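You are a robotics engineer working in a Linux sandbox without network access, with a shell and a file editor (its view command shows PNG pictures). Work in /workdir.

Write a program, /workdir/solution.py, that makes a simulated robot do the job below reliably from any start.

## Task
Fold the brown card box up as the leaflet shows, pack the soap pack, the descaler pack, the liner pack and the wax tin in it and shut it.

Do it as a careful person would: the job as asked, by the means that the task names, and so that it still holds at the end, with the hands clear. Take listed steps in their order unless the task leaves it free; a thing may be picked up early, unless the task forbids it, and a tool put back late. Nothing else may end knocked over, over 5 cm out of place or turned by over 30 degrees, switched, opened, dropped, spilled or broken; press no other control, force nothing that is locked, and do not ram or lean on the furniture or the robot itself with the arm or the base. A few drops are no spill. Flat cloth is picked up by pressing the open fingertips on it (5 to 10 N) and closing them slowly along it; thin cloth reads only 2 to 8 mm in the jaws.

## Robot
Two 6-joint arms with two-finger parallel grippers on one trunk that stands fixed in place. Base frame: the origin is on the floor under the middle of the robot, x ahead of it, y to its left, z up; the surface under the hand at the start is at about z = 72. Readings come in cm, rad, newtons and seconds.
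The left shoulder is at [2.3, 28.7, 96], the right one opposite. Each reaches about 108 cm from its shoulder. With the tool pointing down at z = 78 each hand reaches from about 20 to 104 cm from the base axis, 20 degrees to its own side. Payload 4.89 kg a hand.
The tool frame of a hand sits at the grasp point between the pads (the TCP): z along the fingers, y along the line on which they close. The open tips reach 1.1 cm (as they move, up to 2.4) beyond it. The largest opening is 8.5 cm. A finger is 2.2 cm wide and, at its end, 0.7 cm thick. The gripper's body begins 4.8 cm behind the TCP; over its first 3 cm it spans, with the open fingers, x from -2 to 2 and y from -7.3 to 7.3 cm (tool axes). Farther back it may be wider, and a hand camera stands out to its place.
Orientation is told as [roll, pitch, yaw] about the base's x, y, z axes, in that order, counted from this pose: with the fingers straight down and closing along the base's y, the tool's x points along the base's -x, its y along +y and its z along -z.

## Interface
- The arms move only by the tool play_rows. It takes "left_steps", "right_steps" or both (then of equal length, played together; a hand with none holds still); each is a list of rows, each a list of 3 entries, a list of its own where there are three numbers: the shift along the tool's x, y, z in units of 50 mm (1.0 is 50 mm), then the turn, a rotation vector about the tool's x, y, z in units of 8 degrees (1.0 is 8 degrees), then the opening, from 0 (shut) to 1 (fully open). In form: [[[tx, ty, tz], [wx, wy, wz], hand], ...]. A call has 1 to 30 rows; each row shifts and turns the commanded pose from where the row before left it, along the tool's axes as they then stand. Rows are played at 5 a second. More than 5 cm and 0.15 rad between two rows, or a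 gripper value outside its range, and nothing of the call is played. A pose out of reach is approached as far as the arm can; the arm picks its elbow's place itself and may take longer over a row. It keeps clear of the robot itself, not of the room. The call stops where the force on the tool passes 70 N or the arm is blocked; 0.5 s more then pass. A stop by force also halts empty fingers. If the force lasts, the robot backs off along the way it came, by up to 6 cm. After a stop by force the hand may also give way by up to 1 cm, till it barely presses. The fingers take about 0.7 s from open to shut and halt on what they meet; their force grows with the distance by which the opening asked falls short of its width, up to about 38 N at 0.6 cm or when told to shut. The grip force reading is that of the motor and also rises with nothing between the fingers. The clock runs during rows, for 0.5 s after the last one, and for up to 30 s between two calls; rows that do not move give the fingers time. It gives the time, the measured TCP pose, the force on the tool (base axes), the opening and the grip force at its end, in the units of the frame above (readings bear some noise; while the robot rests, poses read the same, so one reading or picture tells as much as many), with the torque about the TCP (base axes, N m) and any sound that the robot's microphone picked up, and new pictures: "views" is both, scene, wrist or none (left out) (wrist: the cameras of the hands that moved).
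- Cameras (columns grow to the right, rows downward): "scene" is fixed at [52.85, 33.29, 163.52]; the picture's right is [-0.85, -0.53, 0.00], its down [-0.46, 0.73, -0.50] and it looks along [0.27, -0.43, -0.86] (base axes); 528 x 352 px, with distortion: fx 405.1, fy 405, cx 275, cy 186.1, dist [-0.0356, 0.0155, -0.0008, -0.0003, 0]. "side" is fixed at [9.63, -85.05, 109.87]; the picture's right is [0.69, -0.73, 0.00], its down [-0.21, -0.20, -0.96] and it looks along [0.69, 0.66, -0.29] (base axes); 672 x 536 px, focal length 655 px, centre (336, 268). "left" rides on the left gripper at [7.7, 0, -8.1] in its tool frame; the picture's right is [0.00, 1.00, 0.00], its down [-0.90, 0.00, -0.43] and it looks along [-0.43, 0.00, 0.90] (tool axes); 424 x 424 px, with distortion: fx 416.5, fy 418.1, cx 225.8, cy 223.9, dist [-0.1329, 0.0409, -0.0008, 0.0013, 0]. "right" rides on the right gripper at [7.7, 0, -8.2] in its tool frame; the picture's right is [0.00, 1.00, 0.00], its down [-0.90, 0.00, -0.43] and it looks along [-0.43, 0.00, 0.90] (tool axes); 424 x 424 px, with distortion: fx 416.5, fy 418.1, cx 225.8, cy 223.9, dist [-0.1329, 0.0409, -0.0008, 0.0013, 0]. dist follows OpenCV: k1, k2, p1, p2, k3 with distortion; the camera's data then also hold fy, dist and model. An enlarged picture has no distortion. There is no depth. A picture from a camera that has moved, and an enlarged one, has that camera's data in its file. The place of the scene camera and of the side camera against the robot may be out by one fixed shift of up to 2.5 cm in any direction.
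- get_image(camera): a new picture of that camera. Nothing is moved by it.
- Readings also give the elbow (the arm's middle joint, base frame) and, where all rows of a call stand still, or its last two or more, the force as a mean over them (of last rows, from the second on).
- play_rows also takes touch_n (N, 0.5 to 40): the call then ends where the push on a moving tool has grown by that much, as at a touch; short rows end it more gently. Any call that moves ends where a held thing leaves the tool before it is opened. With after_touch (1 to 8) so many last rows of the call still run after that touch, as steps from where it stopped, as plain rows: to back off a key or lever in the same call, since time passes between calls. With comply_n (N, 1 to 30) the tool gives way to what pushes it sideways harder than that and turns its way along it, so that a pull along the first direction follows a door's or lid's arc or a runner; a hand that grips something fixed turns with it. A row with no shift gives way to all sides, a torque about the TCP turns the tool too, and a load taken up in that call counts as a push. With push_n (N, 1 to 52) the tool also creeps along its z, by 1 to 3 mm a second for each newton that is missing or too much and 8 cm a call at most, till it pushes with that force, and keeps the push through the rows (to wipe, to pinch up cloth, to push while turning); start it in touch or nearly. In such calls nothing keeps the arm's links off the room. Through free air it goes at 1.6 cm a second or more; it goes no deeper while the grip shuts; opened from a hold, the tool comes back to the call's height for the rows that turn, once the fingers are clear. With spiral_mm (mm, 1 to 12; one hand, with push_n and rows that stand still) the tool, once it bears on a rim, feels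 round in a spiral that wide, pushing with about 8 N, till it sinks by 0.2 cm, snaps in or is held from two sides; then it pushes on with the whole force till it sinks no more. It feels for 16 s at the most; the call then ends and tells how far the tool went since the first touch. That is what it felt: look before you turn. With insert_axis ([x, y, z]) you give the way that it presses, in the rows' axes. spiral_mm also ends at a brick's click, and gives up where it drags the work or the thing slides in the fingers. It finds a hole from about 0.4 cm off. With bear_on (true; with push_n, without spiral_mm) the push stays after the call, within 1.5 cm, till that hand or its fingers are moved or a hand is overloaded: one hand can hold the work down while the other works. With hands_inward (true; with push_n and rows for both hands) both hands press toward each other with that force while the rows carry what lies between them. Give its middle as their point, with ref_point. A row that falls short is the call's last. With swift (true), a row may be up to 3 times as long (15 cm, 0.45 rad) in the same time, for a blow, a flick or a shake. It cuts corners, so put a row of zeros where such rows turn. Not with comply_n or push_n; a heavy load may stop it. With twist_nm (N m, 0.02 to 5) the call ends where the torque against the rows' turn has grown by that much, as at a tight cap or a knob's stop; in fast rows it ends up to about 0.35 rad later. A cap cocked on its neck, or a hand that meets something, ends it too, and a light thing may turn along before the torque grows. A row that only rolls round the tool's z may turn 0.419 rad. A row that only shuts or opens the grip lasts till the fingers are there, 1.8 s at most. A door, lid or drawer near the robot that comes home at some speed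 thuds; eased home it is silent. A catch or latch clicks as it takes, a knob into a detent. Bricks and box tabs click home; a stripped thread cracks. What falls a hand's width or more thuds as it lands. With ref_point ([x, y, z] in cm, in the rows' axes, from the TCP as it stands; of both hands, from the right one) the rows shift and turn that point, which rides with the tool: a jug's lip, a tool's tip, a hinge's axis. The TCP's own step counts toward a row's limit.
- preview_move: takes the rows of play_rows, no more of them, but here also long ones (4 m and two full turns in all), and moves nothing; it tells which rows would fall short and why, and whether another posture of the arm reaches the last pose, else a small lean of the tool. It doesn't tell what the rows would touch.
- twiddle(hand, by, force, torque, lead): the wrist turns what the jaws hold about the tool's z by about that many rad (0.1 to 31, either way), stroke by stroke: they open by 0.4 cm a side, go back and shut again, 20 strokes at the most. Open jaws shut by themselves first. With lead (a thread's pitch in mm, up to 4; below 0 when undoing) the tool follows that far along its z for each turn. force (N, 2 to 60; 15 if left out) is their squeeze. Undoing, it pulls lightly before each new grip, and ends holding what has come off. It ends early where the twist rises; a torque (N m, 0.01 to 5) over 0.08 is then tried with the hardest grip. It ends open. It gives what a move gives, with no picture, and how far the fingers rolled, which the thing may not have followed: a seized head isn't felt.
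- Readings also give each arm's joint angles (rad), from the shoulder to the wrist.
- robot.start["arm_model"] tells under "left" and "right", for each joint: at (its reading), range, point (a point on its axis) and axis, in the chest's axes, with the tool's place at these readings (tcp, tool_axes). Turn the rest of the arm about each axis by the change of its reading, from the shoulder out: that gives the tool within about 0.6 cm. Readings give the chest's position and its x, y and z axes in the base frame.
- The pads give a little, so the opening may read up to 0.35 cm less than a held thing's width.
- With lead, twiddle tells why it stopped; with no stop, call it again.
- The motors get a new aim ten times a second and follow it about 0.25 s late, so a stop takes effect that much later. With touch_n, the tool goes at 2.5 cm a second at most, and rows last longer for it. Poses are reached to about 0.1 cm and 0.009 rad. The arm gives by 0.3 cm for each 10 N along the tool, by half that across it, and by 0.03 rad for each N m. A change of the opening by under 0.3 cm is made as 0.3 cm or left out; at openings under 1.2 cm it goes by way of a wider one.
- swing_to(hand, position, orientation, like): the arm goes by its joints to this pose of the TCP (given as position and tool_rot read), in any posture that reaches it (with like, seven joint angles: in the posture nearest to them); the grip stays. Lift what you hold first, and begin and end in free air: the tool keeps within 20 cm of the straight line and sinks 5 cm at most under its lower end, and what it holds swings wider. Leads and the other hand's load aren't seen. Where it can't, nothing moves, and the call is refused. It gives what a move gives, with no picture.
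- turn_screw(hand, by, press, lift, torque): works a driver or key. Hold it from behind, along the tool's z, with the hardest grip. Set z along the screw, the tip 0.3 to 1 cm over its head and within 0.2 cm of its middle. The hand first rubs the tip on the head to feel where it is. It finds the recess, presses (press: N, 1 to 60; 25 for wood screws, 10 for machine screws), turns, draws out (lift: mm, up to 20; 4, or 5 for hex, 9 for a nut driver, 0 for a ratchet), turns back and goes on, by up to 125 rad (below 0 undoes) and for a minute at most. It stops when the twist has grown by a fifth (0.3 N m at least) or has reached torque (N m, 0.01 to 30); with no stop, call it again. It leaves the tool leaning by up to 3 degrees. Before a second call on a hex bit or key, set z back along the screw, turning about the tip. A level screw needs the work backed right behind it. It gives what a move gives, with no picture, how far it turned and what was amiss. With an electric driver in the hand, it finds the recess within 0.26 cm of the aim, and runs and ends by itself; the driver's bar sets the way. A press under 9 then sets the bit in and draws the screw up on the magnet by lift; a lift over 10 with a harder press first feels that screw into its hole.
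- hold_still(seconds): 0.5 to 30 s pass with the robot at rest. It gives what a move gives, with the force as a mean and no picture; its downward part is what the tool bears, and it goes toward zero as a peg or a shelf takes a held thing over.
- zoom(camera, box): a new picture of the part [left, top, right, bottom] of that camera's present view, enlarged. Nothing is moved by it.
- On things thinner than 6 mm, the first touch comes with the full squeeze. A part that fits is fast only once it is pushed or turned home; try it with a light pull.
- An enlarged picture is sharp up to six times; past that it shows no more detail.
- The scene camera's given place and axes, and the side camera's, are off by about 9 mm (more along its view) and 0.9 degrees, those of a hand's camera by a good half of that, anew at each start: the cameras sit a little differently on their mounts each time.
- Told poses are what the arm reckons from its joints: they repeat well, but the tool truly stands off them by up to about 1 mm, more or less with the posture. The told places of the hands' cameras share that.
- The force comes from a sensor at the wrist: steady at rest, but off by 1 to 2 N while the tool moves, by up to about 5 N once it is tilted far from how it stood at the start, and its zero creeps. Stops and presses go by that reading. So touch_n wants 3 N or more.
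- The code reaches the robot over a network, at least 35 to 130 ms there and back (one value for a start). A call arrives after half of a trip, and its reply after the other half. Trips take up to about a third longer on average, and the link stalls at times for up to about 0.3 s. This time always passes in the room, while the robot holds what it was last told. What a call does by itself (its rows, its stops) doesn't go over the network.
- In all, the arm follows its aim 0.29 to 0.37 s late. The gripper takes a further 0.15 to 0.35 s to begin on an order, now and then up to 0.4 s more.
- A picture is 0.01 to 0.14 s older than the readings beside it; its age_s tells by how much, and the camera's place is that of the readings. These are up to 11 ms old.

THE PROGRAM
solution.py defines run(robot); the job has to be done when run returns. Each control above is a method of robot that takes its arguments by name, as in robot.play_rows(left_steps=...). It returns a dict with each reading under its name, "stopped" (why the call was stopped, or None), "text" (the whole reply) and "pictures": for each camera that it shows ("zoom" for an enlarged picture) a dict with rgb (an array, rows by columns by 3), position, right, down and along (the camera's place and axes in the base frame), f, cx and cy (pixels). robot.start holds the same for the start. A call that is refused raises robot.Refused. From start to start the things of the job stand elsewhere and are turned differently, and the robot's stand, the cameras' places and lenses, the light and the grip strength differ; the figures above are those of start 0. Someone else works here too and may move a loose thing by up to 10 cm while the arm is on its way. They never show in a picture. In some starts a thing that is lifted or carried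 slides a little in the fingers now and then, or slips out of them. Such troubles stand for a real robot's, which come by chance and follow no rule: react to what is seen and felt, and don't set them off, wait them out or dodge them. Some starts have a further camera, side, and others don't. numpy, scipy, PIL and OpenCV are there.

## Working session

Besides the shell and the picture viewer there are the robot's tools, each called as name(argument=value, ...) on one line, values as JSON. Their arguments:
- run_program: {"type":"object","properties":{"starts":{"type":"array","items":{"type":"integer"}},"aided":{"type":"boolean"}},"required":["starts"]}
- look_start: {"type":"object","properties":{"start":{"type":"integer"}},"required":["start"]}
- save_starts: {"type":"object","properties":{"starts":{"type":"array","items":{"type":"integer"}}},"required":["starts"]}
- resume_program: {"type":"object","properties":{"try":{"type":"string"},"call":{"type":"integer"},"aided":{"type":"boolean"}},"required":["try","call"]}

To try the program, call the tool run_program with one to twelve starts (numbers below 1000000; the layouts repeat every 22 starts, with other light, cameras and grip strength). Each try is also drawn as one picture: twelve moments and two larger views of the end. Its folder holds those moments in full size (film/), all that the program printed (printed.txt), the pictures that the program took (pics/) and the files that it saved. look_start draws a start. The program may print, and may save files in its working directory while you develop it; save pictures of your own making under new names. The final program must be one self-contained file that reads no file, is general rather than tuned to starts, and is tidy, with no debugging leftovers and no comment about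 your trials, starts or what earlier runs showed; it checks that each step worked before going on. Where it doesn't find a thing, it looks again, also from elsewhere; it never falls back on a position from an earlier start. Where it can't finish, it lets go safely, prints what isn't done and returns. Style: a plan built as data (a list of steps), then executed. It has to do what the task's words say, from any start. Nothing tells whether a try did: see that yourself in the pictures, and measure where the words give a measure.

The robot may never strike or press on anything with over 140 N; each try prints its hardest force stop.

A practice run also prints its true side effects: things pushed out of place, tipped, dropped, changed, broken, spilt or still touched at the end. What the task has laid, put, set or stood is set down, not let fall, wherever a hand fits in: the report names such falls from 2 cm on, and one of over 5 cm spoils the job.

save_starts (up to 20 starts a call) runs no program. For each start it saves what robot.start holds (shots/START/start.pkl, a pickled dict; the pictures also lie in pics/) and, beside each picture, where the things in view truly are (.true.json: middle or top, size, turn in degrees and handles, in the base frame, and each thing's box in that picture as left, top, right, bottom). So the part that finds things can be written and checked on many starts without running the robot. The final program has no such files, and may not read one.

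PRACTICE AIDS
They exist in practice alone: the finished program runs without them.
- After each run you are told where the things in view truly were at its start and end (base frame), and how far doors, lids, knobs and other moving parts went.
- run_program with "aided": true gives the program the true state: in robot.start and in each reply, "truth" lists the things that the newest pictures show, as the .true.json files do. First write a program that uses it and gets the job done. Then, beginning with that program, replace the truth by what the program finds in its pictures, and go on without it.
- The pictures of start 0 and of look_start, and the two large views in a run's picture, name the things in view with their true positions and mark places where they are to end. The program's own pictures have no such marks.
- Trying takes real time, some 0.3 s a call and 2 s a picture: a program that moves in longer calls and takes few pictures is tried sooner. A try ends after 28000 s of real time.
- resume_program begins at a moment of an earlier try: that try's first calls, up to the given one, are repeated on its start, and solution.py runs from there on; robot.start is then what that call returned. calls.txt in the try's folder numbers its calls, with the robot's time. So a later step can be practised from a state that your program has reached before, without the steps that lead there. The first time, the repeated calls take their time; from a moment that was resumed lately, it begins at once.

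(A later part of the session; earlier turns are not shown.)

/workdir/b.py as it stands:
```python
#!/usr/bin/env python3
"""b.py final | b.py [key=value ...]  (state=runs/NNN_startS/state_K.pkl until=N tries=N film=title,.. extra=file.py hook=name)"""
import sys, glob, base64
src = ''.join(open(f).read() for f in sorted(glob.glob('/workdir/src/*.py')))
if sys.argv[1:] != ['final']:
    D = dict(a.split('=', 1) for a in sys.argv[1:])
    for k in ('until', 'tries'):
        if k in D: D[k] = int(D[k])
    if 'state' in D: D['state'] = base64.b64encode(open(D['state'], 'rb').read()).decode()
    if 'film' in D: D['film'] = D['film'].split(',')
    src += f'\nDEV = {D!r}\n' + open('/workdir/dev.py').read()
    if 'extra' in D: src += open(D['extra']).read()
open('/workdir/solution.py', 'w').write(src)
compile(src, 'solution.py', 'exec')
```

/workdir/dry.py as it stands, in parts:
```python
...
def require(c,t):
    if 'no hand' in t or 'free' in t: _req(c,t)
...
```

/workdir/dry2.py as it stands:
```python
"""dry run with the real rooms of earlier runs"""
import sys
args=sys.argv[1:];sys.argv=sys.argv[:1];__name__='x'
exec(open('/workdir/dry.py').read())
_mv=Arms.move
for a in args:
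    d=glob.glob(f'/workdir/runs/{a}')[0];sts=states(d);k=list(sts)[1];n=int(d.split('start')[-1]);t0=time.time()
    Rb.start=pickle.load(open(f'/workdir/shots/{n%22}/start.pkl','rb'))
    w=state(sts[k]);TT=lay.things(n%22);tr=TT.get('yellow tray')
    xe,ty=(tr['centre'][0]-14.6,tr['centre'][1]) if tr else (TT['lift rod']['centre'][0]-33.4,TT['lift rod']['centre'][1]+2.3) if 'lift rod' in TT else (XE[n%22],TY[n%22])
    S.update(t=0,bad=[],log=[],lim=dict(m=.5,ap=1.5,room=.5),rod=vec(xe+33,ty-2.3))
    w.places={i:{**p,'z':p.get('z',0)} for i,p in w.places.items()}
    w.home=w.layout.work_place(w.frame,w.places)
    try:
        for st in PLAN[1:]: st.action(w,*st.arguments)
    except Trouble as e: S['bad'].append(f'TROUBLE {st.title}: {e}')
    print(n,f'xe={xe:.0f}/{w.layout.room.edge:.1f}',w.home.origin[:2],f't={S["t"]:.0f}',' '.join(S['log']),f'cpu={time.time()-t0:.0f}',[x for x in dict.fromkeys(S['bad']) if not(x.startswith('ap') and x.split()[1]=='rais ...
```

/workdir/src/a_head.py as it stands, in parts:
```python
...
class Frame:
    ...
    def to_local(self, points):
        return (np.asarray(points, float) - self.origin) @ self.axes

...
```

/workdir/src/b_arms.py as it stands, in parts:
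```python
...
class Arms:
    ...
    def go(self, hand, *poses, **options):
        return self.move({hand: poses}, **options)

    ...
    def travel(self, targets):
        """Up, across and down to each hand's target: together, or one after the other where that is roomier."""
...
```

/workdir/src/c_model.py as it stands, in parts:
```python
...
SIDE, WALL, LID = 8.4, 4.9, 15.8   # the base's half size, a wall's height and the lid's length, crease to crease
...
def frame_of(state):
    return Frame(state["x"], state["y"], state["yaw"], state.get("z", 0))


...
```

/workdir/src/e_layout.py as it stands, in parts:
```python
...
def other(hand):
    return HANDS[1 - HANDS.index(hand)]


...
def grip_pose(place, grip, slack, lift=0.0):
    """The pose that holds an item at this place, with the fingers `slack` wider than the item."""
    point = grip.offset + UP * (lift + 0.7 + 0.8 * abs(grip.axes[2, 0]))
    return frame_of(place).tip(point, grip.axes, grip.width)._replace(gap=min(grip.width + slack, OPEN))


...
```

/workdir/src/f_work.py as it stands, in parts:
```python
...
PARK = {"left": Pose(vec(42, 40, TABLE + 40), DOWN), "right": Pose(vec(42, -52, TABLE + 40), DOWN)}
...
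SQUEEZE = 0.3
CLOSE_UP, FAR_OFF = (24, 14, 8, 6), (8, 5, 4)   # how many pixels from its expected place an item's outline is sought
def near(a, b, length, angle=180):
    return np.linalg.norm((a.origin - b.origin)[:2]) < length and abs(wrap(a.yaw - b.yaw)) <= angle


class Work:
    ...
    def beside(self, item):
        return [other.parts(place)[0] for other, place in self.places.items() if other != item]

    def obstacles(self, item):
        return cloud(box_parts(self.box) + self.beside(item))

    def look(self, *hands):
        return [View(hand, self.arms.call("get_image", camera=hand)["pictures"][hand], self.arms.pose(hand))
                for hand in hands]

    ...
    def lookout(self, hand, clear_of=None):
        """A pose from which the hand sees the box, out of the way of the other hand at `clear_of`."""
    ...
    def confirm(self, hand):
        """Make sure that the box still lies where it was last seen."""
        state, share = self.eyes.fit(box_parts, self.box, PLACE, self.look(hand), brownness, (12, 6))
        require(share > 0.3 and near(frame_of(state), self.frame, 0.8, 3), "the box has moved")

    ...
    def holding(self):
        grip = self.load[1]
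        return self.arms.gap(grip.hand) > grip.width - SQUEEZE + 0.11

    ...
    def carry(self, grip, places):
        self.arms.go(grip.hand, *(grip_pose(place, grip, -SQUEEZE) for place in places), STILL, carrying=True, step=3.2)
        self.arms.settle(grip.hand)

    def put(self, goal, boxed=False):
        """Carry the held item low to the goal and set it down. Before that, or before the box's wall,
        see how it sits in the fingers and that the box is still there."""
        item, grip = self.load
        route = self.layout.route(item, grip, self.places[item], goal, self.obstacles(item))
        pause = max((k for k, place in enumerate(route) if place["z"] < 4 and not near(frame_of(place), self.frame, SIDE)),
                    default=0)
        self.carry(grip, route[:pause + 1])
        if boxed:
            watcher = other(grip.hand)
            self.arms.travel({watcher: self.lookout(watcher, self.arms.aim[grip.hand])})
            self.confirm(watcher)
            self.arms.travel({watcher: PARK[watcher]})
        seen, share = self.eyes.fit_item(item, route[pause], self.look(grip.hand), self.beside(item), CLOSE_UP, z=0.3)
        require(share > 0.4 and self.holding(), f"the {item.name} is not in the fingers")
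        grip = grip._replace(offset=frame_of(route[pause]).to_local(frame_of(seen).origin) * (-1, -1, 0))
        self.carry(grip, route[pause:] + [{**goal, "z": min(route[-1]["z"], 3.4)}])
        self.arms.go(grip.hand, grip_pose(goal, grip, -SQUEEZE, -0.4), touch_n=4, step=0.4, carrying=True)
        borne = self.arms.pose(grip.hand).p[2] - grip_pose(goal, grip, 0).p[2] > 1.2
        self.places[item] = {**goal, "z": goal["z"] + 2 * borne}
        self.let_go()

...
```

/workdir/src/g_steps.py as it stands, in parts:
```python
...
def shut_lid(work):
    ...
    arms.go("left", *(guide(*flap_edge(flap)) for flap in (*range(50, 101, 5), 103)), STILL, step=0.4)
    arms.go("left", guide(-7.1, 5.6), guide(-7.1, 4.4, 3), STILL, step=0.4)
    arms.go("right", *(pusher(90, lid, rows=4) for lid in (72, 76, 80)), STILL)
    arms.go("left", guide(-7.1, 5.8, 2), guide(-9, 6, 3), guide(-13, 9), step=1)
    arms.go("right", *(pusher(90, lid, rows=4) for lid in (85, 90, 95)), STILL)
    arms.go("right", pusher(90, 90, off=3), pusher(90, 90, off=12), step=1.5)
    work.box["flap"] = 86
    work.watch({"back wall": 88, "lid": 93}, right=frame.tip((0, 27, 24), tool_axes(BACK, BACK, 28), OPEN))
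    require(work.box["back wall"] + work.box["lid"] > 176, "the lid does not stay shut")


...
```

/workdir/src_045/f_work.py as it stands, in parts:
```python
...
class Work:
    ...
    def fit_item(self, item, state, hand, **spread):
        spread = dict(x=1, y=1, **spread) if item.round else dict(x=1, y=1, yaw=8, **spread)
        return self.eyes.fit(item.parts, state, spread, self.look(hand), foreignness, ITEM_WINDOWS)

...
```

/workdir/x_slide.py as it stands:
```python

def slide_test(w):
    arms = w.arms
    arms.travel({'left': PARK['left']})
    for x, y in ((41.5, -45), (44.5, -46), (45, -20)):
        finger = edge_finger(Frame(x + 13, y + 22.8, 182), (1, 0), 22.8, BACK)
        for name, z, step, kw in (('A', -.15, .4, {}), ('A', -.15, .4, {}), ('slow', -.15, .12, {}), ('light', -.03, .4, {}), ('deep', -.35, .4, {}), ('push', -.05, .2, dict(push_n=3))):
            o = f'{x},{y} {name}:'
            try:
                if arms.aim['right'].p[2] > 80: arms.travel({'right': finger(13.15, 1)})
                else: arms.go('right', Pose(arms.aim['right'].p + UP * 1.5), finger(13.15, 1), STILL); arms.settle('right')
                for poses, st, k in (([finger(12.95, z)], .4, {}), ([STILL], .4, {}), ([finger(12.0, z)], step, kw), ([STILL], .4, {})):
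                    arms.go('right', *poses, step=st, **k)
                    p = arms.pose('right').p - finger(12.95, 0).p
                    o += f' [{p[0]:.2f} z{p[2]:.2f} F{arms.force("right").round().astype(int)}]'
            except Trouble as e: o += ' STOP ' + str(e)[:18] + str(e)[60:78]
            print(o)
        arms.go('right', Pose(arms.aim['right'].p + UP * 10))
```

```bash
cd /workdir; python3 - <<'E'
s=open('src/f_work.py').read()
a=s.index("    def put(self, goal, boxed=False):");b=s.index("        self.arms.go(grip.hand, grip_pose(goal, grip, -SQUEEZE, -0.4)")
new='''    def put(self, goal, boxed=False):
        """Carry the held item low to the goal and set it down. Before it goes over the box's wall,
        see that the box is still there and how the item sits in the fingers."""
        item, grip = self.load
        route = self.layout.route(item, grip, self.places[item], goal, self.obstacles(item))
        if boxed:
            outside = [k for k, place in enumerate(route) if place["z"] < 4 and not near(frame_of(place), self.frame, SIDE)]
            pause, watcher = max(outside, default=0), other(grip.hand)
            self.carry(grip, route[:pause + 1])
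            route = route[pause:]
            self.arms.travel({watcher: self.lookout(watcher, self.arms.aim[grip.hand])})
            self.confirm(watcher)
            self.arms.travel({watcher: PARK[watcher]})
            seen, share = self.eyes.fit_item(item, route[0], self.look(grip.hand), self.beside(item), CLOSE_UP, z=0.3)
            require(share > 0.35 and self.holding(), f"the {item.name} is not in the fingers")
            grip = grip._replace(offset=frame_of(route[0]).to_local(frame_of(seen).origin) * (-1, -1, 0))
        self.carry(grip, route + [{**goal, "z": min(route[-1]["z"], 3.4)}])
'''
s=s[:a]+new+s[b:]
open('src/f_work.py','w').write(s)
s=open('src/g_steps.py').read()
s=s.replace('work.box["lid"] > 176','work.box["lid"] > 172')
open('src/g_steps.py','w').write(s)
E
grep -h "fit .*'z'" runs/046_*/log.txt | awk '{print $2,$4}' | sort | tr '\n' ';'; echo; grep -h -B1 "^== \(pack\|lift\)" runs/046_*/log.txt | grep fit | awk '{print $2,$4}' | sort | tr '\n' ';'; echo;  grep -h -A1 "image" runs/046_*/log.txt | grep "fit box" | awk '{print $3}' | sort -n | head -12 | tr '\n' ' '; timeout 200 python3 dry2.py 046_start19 046_start4; ./b.py tries=3
```

```text
descaler 0.89;descaler 0.91;descaler 0.91;descaler 0.95;descaler 0.96;descaler 0.96;liner 0.71;liner 0.81;liner 0.83;liner 0.84;liner 0.88;liner 0.95;liner 0.95;liner 0.98;liner 0.98;liner 0.99;soap 0.64;soap 0.64;soap 0.71;soap 0.79;soap 0.90;soap 0.96;soap 0.97;soap 1.00;soap 1.00;wax 0.39;wax 0.59;wax 0.71;wax 0.73;wax 1.00;wax 1.00;wax 1.00;wax 1.00;
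descaler 0.57;descaler 0.70;descaler 0.76;liner 0.52;liner 0.63;liner 0.75;soap 0.56;soap 0.66;soap 0.80;wax 0.51;wax 0.65;wax 0.72;
0.06 0.47 0.61 0.63 0.64 0.64 0.64 0.64 0.65 0.65 0.66 0.66 19 xe=40/39.7 [ 58.4 -20. ] t=908 del0 [L51 hi7 z12.0 1s] lil0 [L78 hi46 z12.0 1s] war0 [L37 hi16 z6.0 1s] del0 [L66 hi23 z12.0 1s] sor0 [L29 hi13 z5.8 1s] lil0 [L74 hi59 z12.0 1s] cpu=12 []
4 xe=40/39.7 [ 58.4 -22. ] t=892 sol0 [L18 hi0 z1.2 0s] wal0 [L36 hi19 z6.0 1s] der32 [L21 hi0 z1.2 0s] del0 [L34 hi13 z6.0 1s] sol0 [L39 hi14 z5.8 1s] lir0 [L30 hi13 z5.8 1s] cpu=9 []
```

```bash
cd /workdir; ls; wc -l src/*.py solution.py
```

```text
b.py
dev.py
devlib.py
dry.py
dry2.py
e1.py
e2.py
lay.py
lib.py
montage.py
offline.py
ops.py
pics
rect.py
runs
shots
solution.py
src
src_045
start0
t_box.py
t_col.py
t_dims.py
t_edge.py
t_fit.py
t_item.py
t_lay.py
t_lev.py
t_map.py
t_reach.py
v
x_slide.py
   103 src/a_head.py
   197 src/b_arms.py
    94 src/c_model.py
   256 src/d_eyes.py
   228 src/e_layout.py
   220 src/f_work.py
   414 src/g_steps.py
  1615 solution.py
  3127 total
```

```bash
cd /workdir; cat src/a_head.py src/b_arms.py
```

```text
"""Fold the brown card box, pack the four things in it and shut it.

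Lengths are in cm, angles in degrees and forces in N. Places on the box are (u, v, z) from the
middle of its base: u toward its right side, v toward the lid and z up from the table.
"""
import itertools
import re
from collections import namedtuple

import cv2
import numpy as np
from scipy import ndimage
from scipy.optimize import least_squares
from scipy.spatial.distance import cdist
from scipy.spatial.transform import Rotation

HANDS = ("left", "right")
TABLE = 72.0
OPEN = 8.5
UP = np.array([0.0, 0.0, 1.0])
DOWN = np.diag([-1.0, 1.0, -1.0])


class Trouble(Exception):
    """A step did not go as it should."""


def require(condition, trouble):
    if not condition:
        raise Trouble(trouble)


# ---------------------------------------------------------------- geometry

def vec(*values):
    return np.array(values, float)


def unit(v):
    return np.asarray(v, float) / np.linalg.norm(v)


def sin(angle):
    return np.sin(np.radians(angle))


def cos(angle):
    return np.cos(np.radians(angle))


def heading(v):
    return np.degrees(np.arctan2(v[1], v[0]))


def wrap(angle, middle=0.0, period=360.0):
    return (angle - middle + period / 2) % period - period / 2 + middle


def turn(axis, angle):
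    return Rotation.from_rotvec(unit(axis) * np.radians(angle)).as_matrix()


def yawed(angle):
    return np.array([[cos(angle), -sin(angle), 0], [sin(angle), cos(angle), 0], [0, 0, 1]])


def tool_axes(camera, lean=(1, 0), tilt=0.0):
    """Fingers down with the camera toward `camera`, then the wrist leant by `tilt` toward `lean`."""
    return turn((-lean[1], lean[0], 0), tilt) @ yawed(heading(camera) + 180) @ DOWN


def tip_reach(gap):
    """How far the fingertips reach beyond the TCP at this opening."""
    return float(np.interp(gap / OPEN, [0, 0.25, 0.5, 0.75, 1], [2.4, 2.35, 2.15, 1.75, 1.1]))


# A place of the TCP, the tool's axes, the opening, and the least number of rows to get there.
Pose = namedtuple("Pose", "p R gap rows", defaults=(None, None, None, 1))
STILL = Pose(rows=3)


def raised(pose, height):
    return pose._replace(p=pose.p + UP * height)


class Frame:
    """A place and a turn on the table, or at a height above it."""

    def __init__(self, x, y, yaw, z=0.0):
        self.origin, self.yaw, self.axes = vec(x, y, TABLE + z), float(yaw), yawed(yaw)

    def to_world(self, points):
        return np.asarray(points, float) @ self.axes.T + self.origin

    def to_local(self, points):
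        return (np.asarray(points, float) - self.origin) @ self.axes

    def tip(self, point, axes, gap=0.0, offset=(0, 0, 0), rows=1):
        """The pose that puts the fingertips' middle (plus `offset`, in tool axes) on `point`."""
        R = self.axes @ axes
        return Pose(self.to_world(point) - R @ (vec(0, 0, tip_reach(gap)) + offset), R, gap, rows)


# ---------------------------------------------------------------- arms

CROSSING = 27.0


class Reach:
    """What one arm reaches with its elbow up and its wrist pointing outward."""

    def __init__(self, model, chest):
        point, axis = np.array(model["point"]), np.array(model["axis"])
        self.shoulder = point[0] + chest
        normal = axis[1]
        self.upper, self.fore = (np.linalg.norm(np.cross(point[b] - point[a], normal)) for a, b in ((1, 3), (3, 4)))
        self.offset = (point[5] - point[0]) @ normal
        self.wrist = abs((point[6] - point[5]) @ axis[5])
        self.tool = abs((model["tcp"] - point[5]) @ axis[6])
        self.roll_limit = np.degrees(model["range"][6][1])

    def wrist_joints(self, p, R):
        """The arm's bearing, and its three wrist joints from the shoulder, the forearm's end first."""
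        last = p - self.tool * R[:, 2] - self.shoulder
        bearing = heading(last) - np.degrees(np.arcsin(self.offset / max(np.hypot(*last[:2]), 15.0)))
        normal = vec(-sin(bearing), cos(bearing), 0)
        middle = last - self.wrist * unit(np.cross(R[:, 2], normal))
        return bearing, middle - self.offset * normal, middle, last

    def posture(self, p, R):
        """The arm's bearing, its span from shoulder to wrist and the roll of its last joint."""
        bearing, first, middle, last = self.wrist_joints(p, R)
        return bearing, np.linalg.norm(first), heading((middle - last) @ R)

    def balls(self, pose):
        """The middles and radii of balls that cover the hand, the wrist and the forearm."""
        hand = [(0, 0, -7, 3.5), (0, 0, -13, 4.2), (0, 0, -19, 4.2), (7.7, 0, -9.7, 2.6), (-4, 0, -10, 2.4)]
        for s in (1, -1):
            hand += [(x, s * (pose.gap / 2 + 0.6), tip_reach(pose.gap) - 0.7, 0.7) for x in (-0.5, 0.5)]
            hand += [(0, s * (pose.gap / 2 + 1.2), -2, 1.5), (0, s * (3.9 + pose.gap / 9), -6.5, 2.4)]
        hand = np.array(hand)
        _, first, middle, last = self.wrist_joints(pose.p, pose.R)
        span = np.linalg.norm(first)
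        along = (span ** 2 + self.upper ** 2 - self.fore ** 2) / (2 * span)
        rise = np.sqrt(max(self.upper ** 2 - along ** 2, 0))
        elbow = first / span * along + unit(np.cross(first, np.cross(UP, first))) * rise
        arm = self.shoulder + np.array([last, middle, (first + middle) / 2, *np.linspace(first, elbow, 7)])
        return np.concatenate([hand[:, :3] @ pose.R.T + pose.p, arm]), np.append(hand[:, 3], [5.5] * len(arm))

    def margin(self, poses):
        """The least reach to spare over these poses; four degrees of roll count as a centimetre."""
        spare = []
        for pose in poses:
            _, span, roll = self.posture(pose.p, pose.R)
            spare.append(min(self.upper + self.fore - span, span - 22, (self.roll_limit - abs(roll)) / 4))
        return min(spare)

    def split(self, p, R):
        """The tool's axes as a lean and a yaw, so that blending them never passes the roll limit."""
        axis = np.cross(-UP, R[:, 2])
        size = np.linalg.norm(axis)
        lean = axis / size * np.arctan2(size, -R[2, 2]) if size > 1e-9 else np.zeros(3)
        upright = Rotation.from_rotvec(lean).as_matrix().T @ R @ DOWN
        bearing, _, roll = self.posture(p, R)
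        return np.append(lean, np.radians(wrap(heading(upright[:, 0]), bearing + roll)))

    @staticmethod
    def join(parts):
        return Rotation.from_rotvec(parts[:3]).as_matrix() @ yawed(np.degrees(parts[3])) @ DOWN


def room_between(a, b):
    """The least distance between two sets of balls."""
    return np.min(cdist(a[0], b[0]) - a[1][:, None] - b[1])


class Arms:
    """Both arms, moved by absolute poses. `aim` is what each was last told."""

    def __init__(self, robot):
        self.robot, self.reading, self.clicks = robot, robot.start, 0
        chest = np.array(robot.start["chest position"])
        self.reach = {h: Reach(robot.start["arm_model"][h], chest) for h in HANDS}
        self.aim = {h: self.pose(h) for h in HANDS}
        self.zero = {h: np.zeros(3) for h in HANDS}

    def call(self, name, **arguments):
        try:
            reply = getattr(self.robot, name)(**arguments)
        except self.robot.Refused as refusal:
            raise Trouble(f"{name} was refused: {refusal}")
        if "left_position" in reply:
            self.reading = reply
        self.clicks += sum(line.count("click") for line in reply["text"].split("\n") if line.startswith("heard"))
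        return reply

    def pose(self, hand):
        R = Rotation.from_euler("xyz", self.reading[hand + "_tool_rot"]).as_matrix() @ DOWN
        return Pose(vec(*self.reading[hand + "_position"]), R, float(np.clip(self.gap(hand), 0, OPEN)))

    def gap(self, hand):
        return self.reading[hand + "_finger_gap"]

    def force(self, hand):
        return self.reading.get(hand + "_mean force", self.reading[hand + "_force"]) - self.zero[hand]

    def rows(self, ways, step):
        """Each hand's way cut into equally many short rows, starting at its aim."""
        rows = {hand: [self.aim[hand]] for hand in ways}
        for targets in itertools.zip_longest(*ways.values(), fillvalue=Pose()):
            legs, count = {}, 1
            for hand, target in zip(ways, targets):
                a = rows[hand][-1]
                b = Pose(*(old if new is None else new for old, new in zip(a, target)))
                qa, qb = (self.reach[hand].split(q.p, q.R) for q in (a, b))
                swing = np.linalg.norm((qb - qa)[:3]) + abs(qb[3] - qa[3])
                count = max(count, b.rows, np.linalg.norm(b.p - a.p) / step, swing / 0.14)
                legs[hand] = a, b, qa, qb
            count = int(np.ceil(count - 1e-6))
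            for hand, (a, b, qa, qb) in legs.items():
                rows[hand] += [Pose(a.p + (b.p - a.p) * k, Reach.join(qa + (qb - qa) * k), b.gap)
                               for k in np.arange(1, count + 1) / count]
        return rows

    def move(self, ways, step=3.0, carrying=False, **options):
        """Play each hand's list of poses. Tells whether the move was ended by the touch asked for."""
        rows = self.rows(ways, step)
        total = len(next(iter(rows.values()))) - 1
        for first in range(0, total, 30):
            last = min(total, first + 30)
            steps = {hand + "_steps": [[(a.R.T @ (b.p - a.p) / 5).tolist(),
                                        (Rotation.from_matrix(a.R.T @ b.R).as_rotvec(degrees=True) / 8).tolist(),
                                        float(b.gap / OPEN)]
                                       for a, b in zip(way[first:last], way[first + 1:last + 1])]
                     for hand, way in rows.items()}
            reply = self.call("play_rows", views="none", **steps, **options)
            stop = reply["stopped"] or next((key for key in reply if "out of reach" in key), None)
            if not stop:
                self.aim.update({hand: way[last] for hand, way in rows.items()})
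                continue
            row = re.search(r"row (\d+)", stop)
            done = min(first + int(row.group(1)), last) if row else last
            if reply["stopped"]:   # a stop slackens the hand at rest, too
                rows = {hand: rows.get(hand, [self.aim[hand]] * (total + 1)) for hand in HANDS}
            self.aim.update({hand: self.pose(hand)._replace(gap=way[done].gap) for hand, way in rows.items()})
            if "held thing left" in stop and not carrying:
                return self.move({h: way[min(done + 1, total):] for h, way in rows.items()}, step, **options)
            if "as much as was asked" in stop:
                return True
            raise Trouble(stop)
        return False

    def go(self, hand, *poses, **options):
        return self.move({hand: poses}, **options)

    def settle(self, *hands):
        """In free air: zero the force, and take the aim from where the hand has come to rest."""
        for hand in hands:
            aim, actual = self.aim[hand], self.pose(hand)
            if np.linalg.norm(self.force(hand) + self.zero[hand]) < 7:
                self.zero[hand] = self.zero[hand] + self.force(hand)
                if np.linalg.norm(actual.p - aim.p) > 0.13:
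                    aim = aim._replace(p=actual.p)
                if Rotation.from_matrix(actual.R.T @ aim.R).magnitude() > 0.015:
                    aim = aim._replace(R=actual.R)
                self.aim[hand] = aim

    def above(self, hand, pose):
        """The pose lifted to the crossing height, or as far as the arm reaches."""
        lifted = [Pose(vec(*pose.p[:2], max(pose.p[2], TABLE + z)), pose.R, pose.gap) for z in (CROSSING, 21, 15, 12)]
        return next((q for q in lifted if self.reach[hand].margin([q]) > 0.7), lifted[-1])

    def nearest(self, hand, pose):
        """The pose, drawn toward the shoulder till the arm reaches it."""
        inward = unit((self.reach[hand].shoulder - pose.p) * (1, 1, 0))
        drawn = [pose._replace(p=pose.p + inward * length) for length in range(0, 40, 2)]
        return next((q for q in drawn if self.reach[hand].margin([q]) > 1), pose)

    def apart(self, ways):
        """The least room between the two arms while they play these poses."""
        rows = self.rows({hand: ways.get(hand, []) for hand in HANDS}, 4.8)
        return min(room_between(*(self.reach[hand].balls(pose) for hand, pose in zip(HANDS, pair)))
                   for pair in zip(*rows.values()))

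    def ascent(self, hand, pose):
        """The way up from a pose to the height at which the hand crosses over things."""
        above = self.above(hand, pose)
        if above.p[2] >= TABLE + CROSSING:
            return [above]
        return [above, self.nearest(hand, raised(above, TABLE + CROSSING - above.p[2]))]

    def travel(self, targets):
        """Up, across and down to each hand's target: together, or one after the other where that is roomier."""
        ways = {hand: self.ascent(hand, self.aim[hand]) + self.ascent(hand, target)[::-1] + [target, STILL]
                for hand, target in targets.items()}
        orders = [ways] + [{**ways, late: [Pose()] * 2 + ways[late]} for late in ways if len(ways) > 1]
        self.move(max(orders, key=lambda order: min(self.apart(order), 3)), step=4.8)
        self.settle(*targets)
```

```bash
cd /workdir; cat src/f_work.py
```

```text
# ---------------------------------------------------------------- looking, holding and carrying

SCAN = ((50, 22, 32, -12), (60, 0, 32, -12), (60, 0, -5, -56), (50, 22, -5, -56))   # x, tilt and each hand's y
PARK = {"left": Pose(vec(42, 40, TABLE + 40), DOWN), "right": Pose(vec(42, -52, TABLE + 40), DOWN)}
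PLACE = dict(x=1.5, y=1.5, yaw=4)
MAIN_CREASES = [name for name in PANELS if not name.endswith(("base", "top", "tab", "ear"))]
STIFFNESS = 21.0   # the push for each cm by which a hand is told to go into a thing
SQUEEZE = 0.3
CLOSE_UP, FAR_OFF = (24, 14, 8, 6), (8, 5, 4)   # how many pixels from its expected place an item's outline is sought


def near(a, b, length, angle=180):
    return np.linalg.norm((a.origin - b.origin)[:2]) < length and abs(wrap(a.yaw - b.yaw)) <= angle


class Work:
    """What is known of the things, and the ways to look at them, hold them and carry them."""

    def __init__(self, robot):
        self.arms, self.eyes = Arms(robot), Eyes()
        self.box = dict.fromkeys(PANELS, 0.0)
        self.places, self.packed = {}, []
        self.layout = self.home = self.load = None

    @property
    def frame(self):
        return frame_of(self.box)

    @property
    def at_home(self):
        return self.home is not None and near(self.frame, self.home, 3, 10) and self.layout.spare_reach(self.frame) > 0.3

    @property
    def loose(self):
        return {item: place for item, place in self.places.items() if item not in self.packed and not self.inside(item)}

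    def inside(self, item):
        """Whether the item lies within the box's walls and under their rim."""
        u, v, z = self.frame.to_local(item.parts(self.places[item])[0]).T
        return self.box["front wall"] > 80 and max(abs(u).max(), abs(v - 0.3).max()) < 8.4 and z.max() < WALL

    def beside(self, item):
        return [other.parts(place)[0] for other, place in self.places.items() if other != item]

    def obstacles(self, item):
        return cloud(box_parts(self.box) + self.beside(item))

    def look(self, *hands):
        return [View(hand, self.arms.call("get_image", camera=hand)["pictures"][hand], self.arms.pose(hand))
                for hand in hands]

    def scan(self):
        """Pictures of the whole table."""
        views = []
        for x, tilt, *ys in SCAN:
            axes = tool_axes((-1, 0), (1, 0), tilt)
            self.arms.travel({hand: Pose(vec(x, y, TABLE + 48), axes, OPEN) for hand, y in zip(HANDS, ys)})
            views += self.look(*HANDS)
        return views

    def circle(self, hand):
        """Pictures of the box from three sides; they tell how the hand's camera sits on its mount."""
        middle, views = self.frame.to_world(MIDDLE), []
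        for offset in (-100, 0, 100):
            way = yawed(heading(self.arms.reach[hand].shoulder - middle) + offset)[:, 0]
            pose = self.arms.nearest(hand, Pose(middle + 12 * way + 40 * UP, tool_axes(way), OPEN))
            self.arms.travel({hand: pose, other(hand): PARK[other(hand)]})
            views += self.look(hand)
        return views

    def lookout(self, hand, clear_of=None):
        """A pose from which the hand sees the box, out of the way of the other hand at `clear_of`."""
        outward = vec(0, 1 if hand == "left" else -1, 0)
        pose = Pose(self.frame.to_world(MIDDLE) + (-14, 0, 45) + 14 * outward, DOWN, OPEN)
        if self.at_home:
            pose = self.frame.tip(*WATCH[hand], OPEN)
        for length in range(0, 30, 4):
            tried = self.arms.nearest(hand, pose._replace(p=pose.p + length * outward))
            if not clear_of or min(room_between(self.arms.reach[hand].balls(tried), self.arms.reach[other(hand)].balls(q))
                                   for q in (clear_of, self.arms.above(other(hand), clear_of))) > 4:
                break
        return tried

    def track(self, views, expected, calibrate=()):
        """Follow the box's place in these pictures, and the creases that are `expected` to have come
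        to new angles. Tells whether the box was seen."""
        state = {**self.box, **expected}
        for search in (False, True):
            if search:
                state = self.eyes.search_box(state, views)
            state, _ = self.eyes.fit(box_parts, state, PLACE, views, brownness, (16, 8))
            for name in expected:
                state[name] = self.eyes.search_angle(state, name, range(-60, 121, 12), views)
            bent = {name: 6 for name in PANELS if name in expected or abs(state[name]) > 3}
            state, share = self.eyes.fit(box_parts, state, {**PLACE, **bent}, views, brownness, (10, 6, 4), calibrate)
            if share > 0.5:
                self.box.update({name: state[name] for name in (*PLACE, *expected)})
                return True
        return False

    def watch(self, expected=(), **poses):
        """Take the hands off the box and look at it; if it isn't there, look over the whole table."""
        self.arms.travel({hand: poses.get(hand) or self.lookout(hand) for hand in HANDS})
        views, expected = self.look(*HANDS), dict(expected)
        require(self.track(views, expected) or self.track(views := self.scan(), expected), "the box is not seen")
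        return views

    def review(self):
        """Look anew at the box's creases and at all the loose things."""
        self.watch({name: self.box[name] for name in MAIN_CREASES})
        unpacked = [item for item in ITEMS if item not in self.packed]
        views = self.scan() if unpacked else []
        for item in unpacked:
            self.places[item] = self.eyes.find_item(item, views, self.beside(item)) or self.places[item]

    def confirm(self, hand):
        """Make sure that the box still lies where it was last seen."""
        state, share = self.eyes.fit(box_parts, self.box, PLACE, self.look(hand), brownness, (12, 6))
        require(share > 0.3 and near(frame_of(state), self.frame, 0.8, 3), "the box has moved")

    def hold(self, hand, point, axes, force, lookout=None):
        """Press a shut hand down on this point of the box, while the other hand looks on."""
        touch = self.frame.tip(point + UP * (1.1 * abs(axes[2, 0]) + 0.65 * abs(axes[2, 1])), axes)
        self.arms.travel({hand: raised(touch, 1.2), other(hand): lookout or self.lookout(other(hand), touch)})
        self.confirm(other(hand))
        depth = 0.85 * force / STIFFNESS
        for _ in range(4):
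            self.arms.go(hand, raised(touch, -depth), STILL, step=0.4)
            lack = force - self.arms.force(hand)[2]
            if abs(lack) < 4:
                return
            depth += lack / STIFFNESS
        raise Trouble("the hand does not come to bear on the box")

    def locate(self, item, hand):
        """Find an item again: from above where it was, else all over the table."""
        origin, beside = frame_of(self.places[item]).origin, self.beside(item)
        way = unit((self.arms.reach[hand].shoulder - origin) * (1, 1, 0))
        pose = self.arms.nearest(hand, Pose(origin + 11 * way + 32 * UP, tool_axes(way), OPEN))
        self.arms.travel({hand: pose, other(hand): PARK[other(hand)]})
        place = self.eyes.find_item(item, self.look(hand), beside) or self.eyes.find_item(item, self.scan(), beside)
        require(place, f"the {item.name} is not seen")
        self.places[item] = place

    def holding(self):
        grip = self.load[1]
        return self.arms.gap(grip.hand) > grip.width - SQUEEZE + 0.11

    def take(self, item, choose):
        """Grip an item as `choose` tells for its place, after a look from close above.
        Tells whether there was such a grip."""
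        for _ in range(4):
            place, grip = self.places[item], choose()
            if not grip:
                return False
            hand = grip.hand
            self.arms.travel({hand: grip_pose(place, grip, WIDE, 4), other(hand): PARK[other(hand)]})
            seen, share = self.eyes.fit_item(item, place, self.look(hand), self.beside(item), CLOSE_UP)
            if share > 0.5 and near(frame_of(seen), frame_of(place), 1.5, 15):
                break
            self.locate(item, hand)
        else:
            raise Trouble(f"the {item.name} does not lie where it was seen")
        self.places[item] = seen
        touched = self.arms.go(hand, *(grip_pose(seen, grip, WIDE, z) for z in (3, 0)), touch_n=6, step=0.5)
        require(not touched, f"the fingers met something beside the {item.name}")
        self.load = item, grip
        self.arms.go(hand, Pose(gap=grip.width + 0.6, rows=4), Pose(gap=grip.width - SQUEEZE, rows=6))
        require(self.holding(), f"the fingers have missed the {item.name}")
        return True

    def carry(self, grip, places):
        self.arms.go(grip.hand, *(grip_pose(place, grip, -SQUEEZE) for place in places), STILL, carrying=True, step=3.2)
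        self.arms.settle(grip.hand)

    def put(self, goal, boxed=False):
        """Carry the held item low to the goal and set it down. Before it goes over the box's wall,
        see that the box is still there and how the item sits in the fingers."""
        item, grip = self.load
        route = self.layout.route(item, grip, self.places[item], goal, self.obstacles(item))
        if boxed:
            outside = [k for k, place in enumerate(route) if place["z"] < 4 and not near(frame_of(place), self.frame, SIDE)]
            pause, watcher = max(outside, default=0), other(grip.hand)
            self.carry(grip, route[:pause + 1])
            route = route[pause:]
            self.arms.travel({watcher: self.lookout(watcher, self.arms.aim[grip.hand])})
            self.confirm(watcher)
            self.arms.travel({watcher: PARK[watcher]})
            seen, share = self.eyes.fit_item(item, route[0], self.look(grip.hand), self.beside(item), CLOSE_UP, z=0.3)
            require(share > 0.35 and self.holding(), f"the {item.name} is not in the fingers")
            grip = grip._replace(offset=frame_of(route[0]).to_local(frame_of(seen).origin) * (-1, -1, 0))
        self.carry(grip, route + [{**goal, "z": min(route[-1]["z"], 3.4)}])
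        self.arms.go(grip.hand, grip_pose(goal, grip, -SQUEEZE, -0.4), touch_n=4, step=0.4, carrying=True)
        borne = self.arms.pose(grip.hand).p[2] - grip_pose(goal, grip, 0).p[2] > 1.2
        self.places[item] = {**goal, "z": goal["z"] + 2 * borne}
        self.let_go()

    def let_go(self):
        """Open the fingers a little on the item that was set down, and rise from it."""
        (_, grip), self.load = self.load, None
        aim = self.arms.aim[grip.hand]._replace(gap=grip.width + 0.6)
        self.arms.go(grip.hand, aim._replace(rows=6), raised(aim, 3)._replace(rows=3), raised(aim, 7))

    def withdraw(self):
        """After trouble: set down what is carried, open what pinches, and draw both hands back."""
        arms = self.arms
        if self.load:
            hand = self.load[1].hand
            aim = arms.aim[hand]
            if self.holding():
                arms.go(hand, raised(aim, TABLE + 0.3 + tip_reach(aim.gap) - aim.p[2]), touch_n=4, step=0.4)
            return self.let_go()
        for hand in HANDS:
            aim, now = arms.aim[hand], arms.pose(hand)
            if now.p[2] < TABLE + 18:
                gap = min(now.gap + 4, OPEN) if 0.15 < now.gap < 4.5 else aim.gap
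                eased = now._replace(R=aim.R, gap=gap, rows=6)
                arms.go(hand, eased, Pose(eased.p - 7 * aim.R[:, 2]), step=1.5)
```

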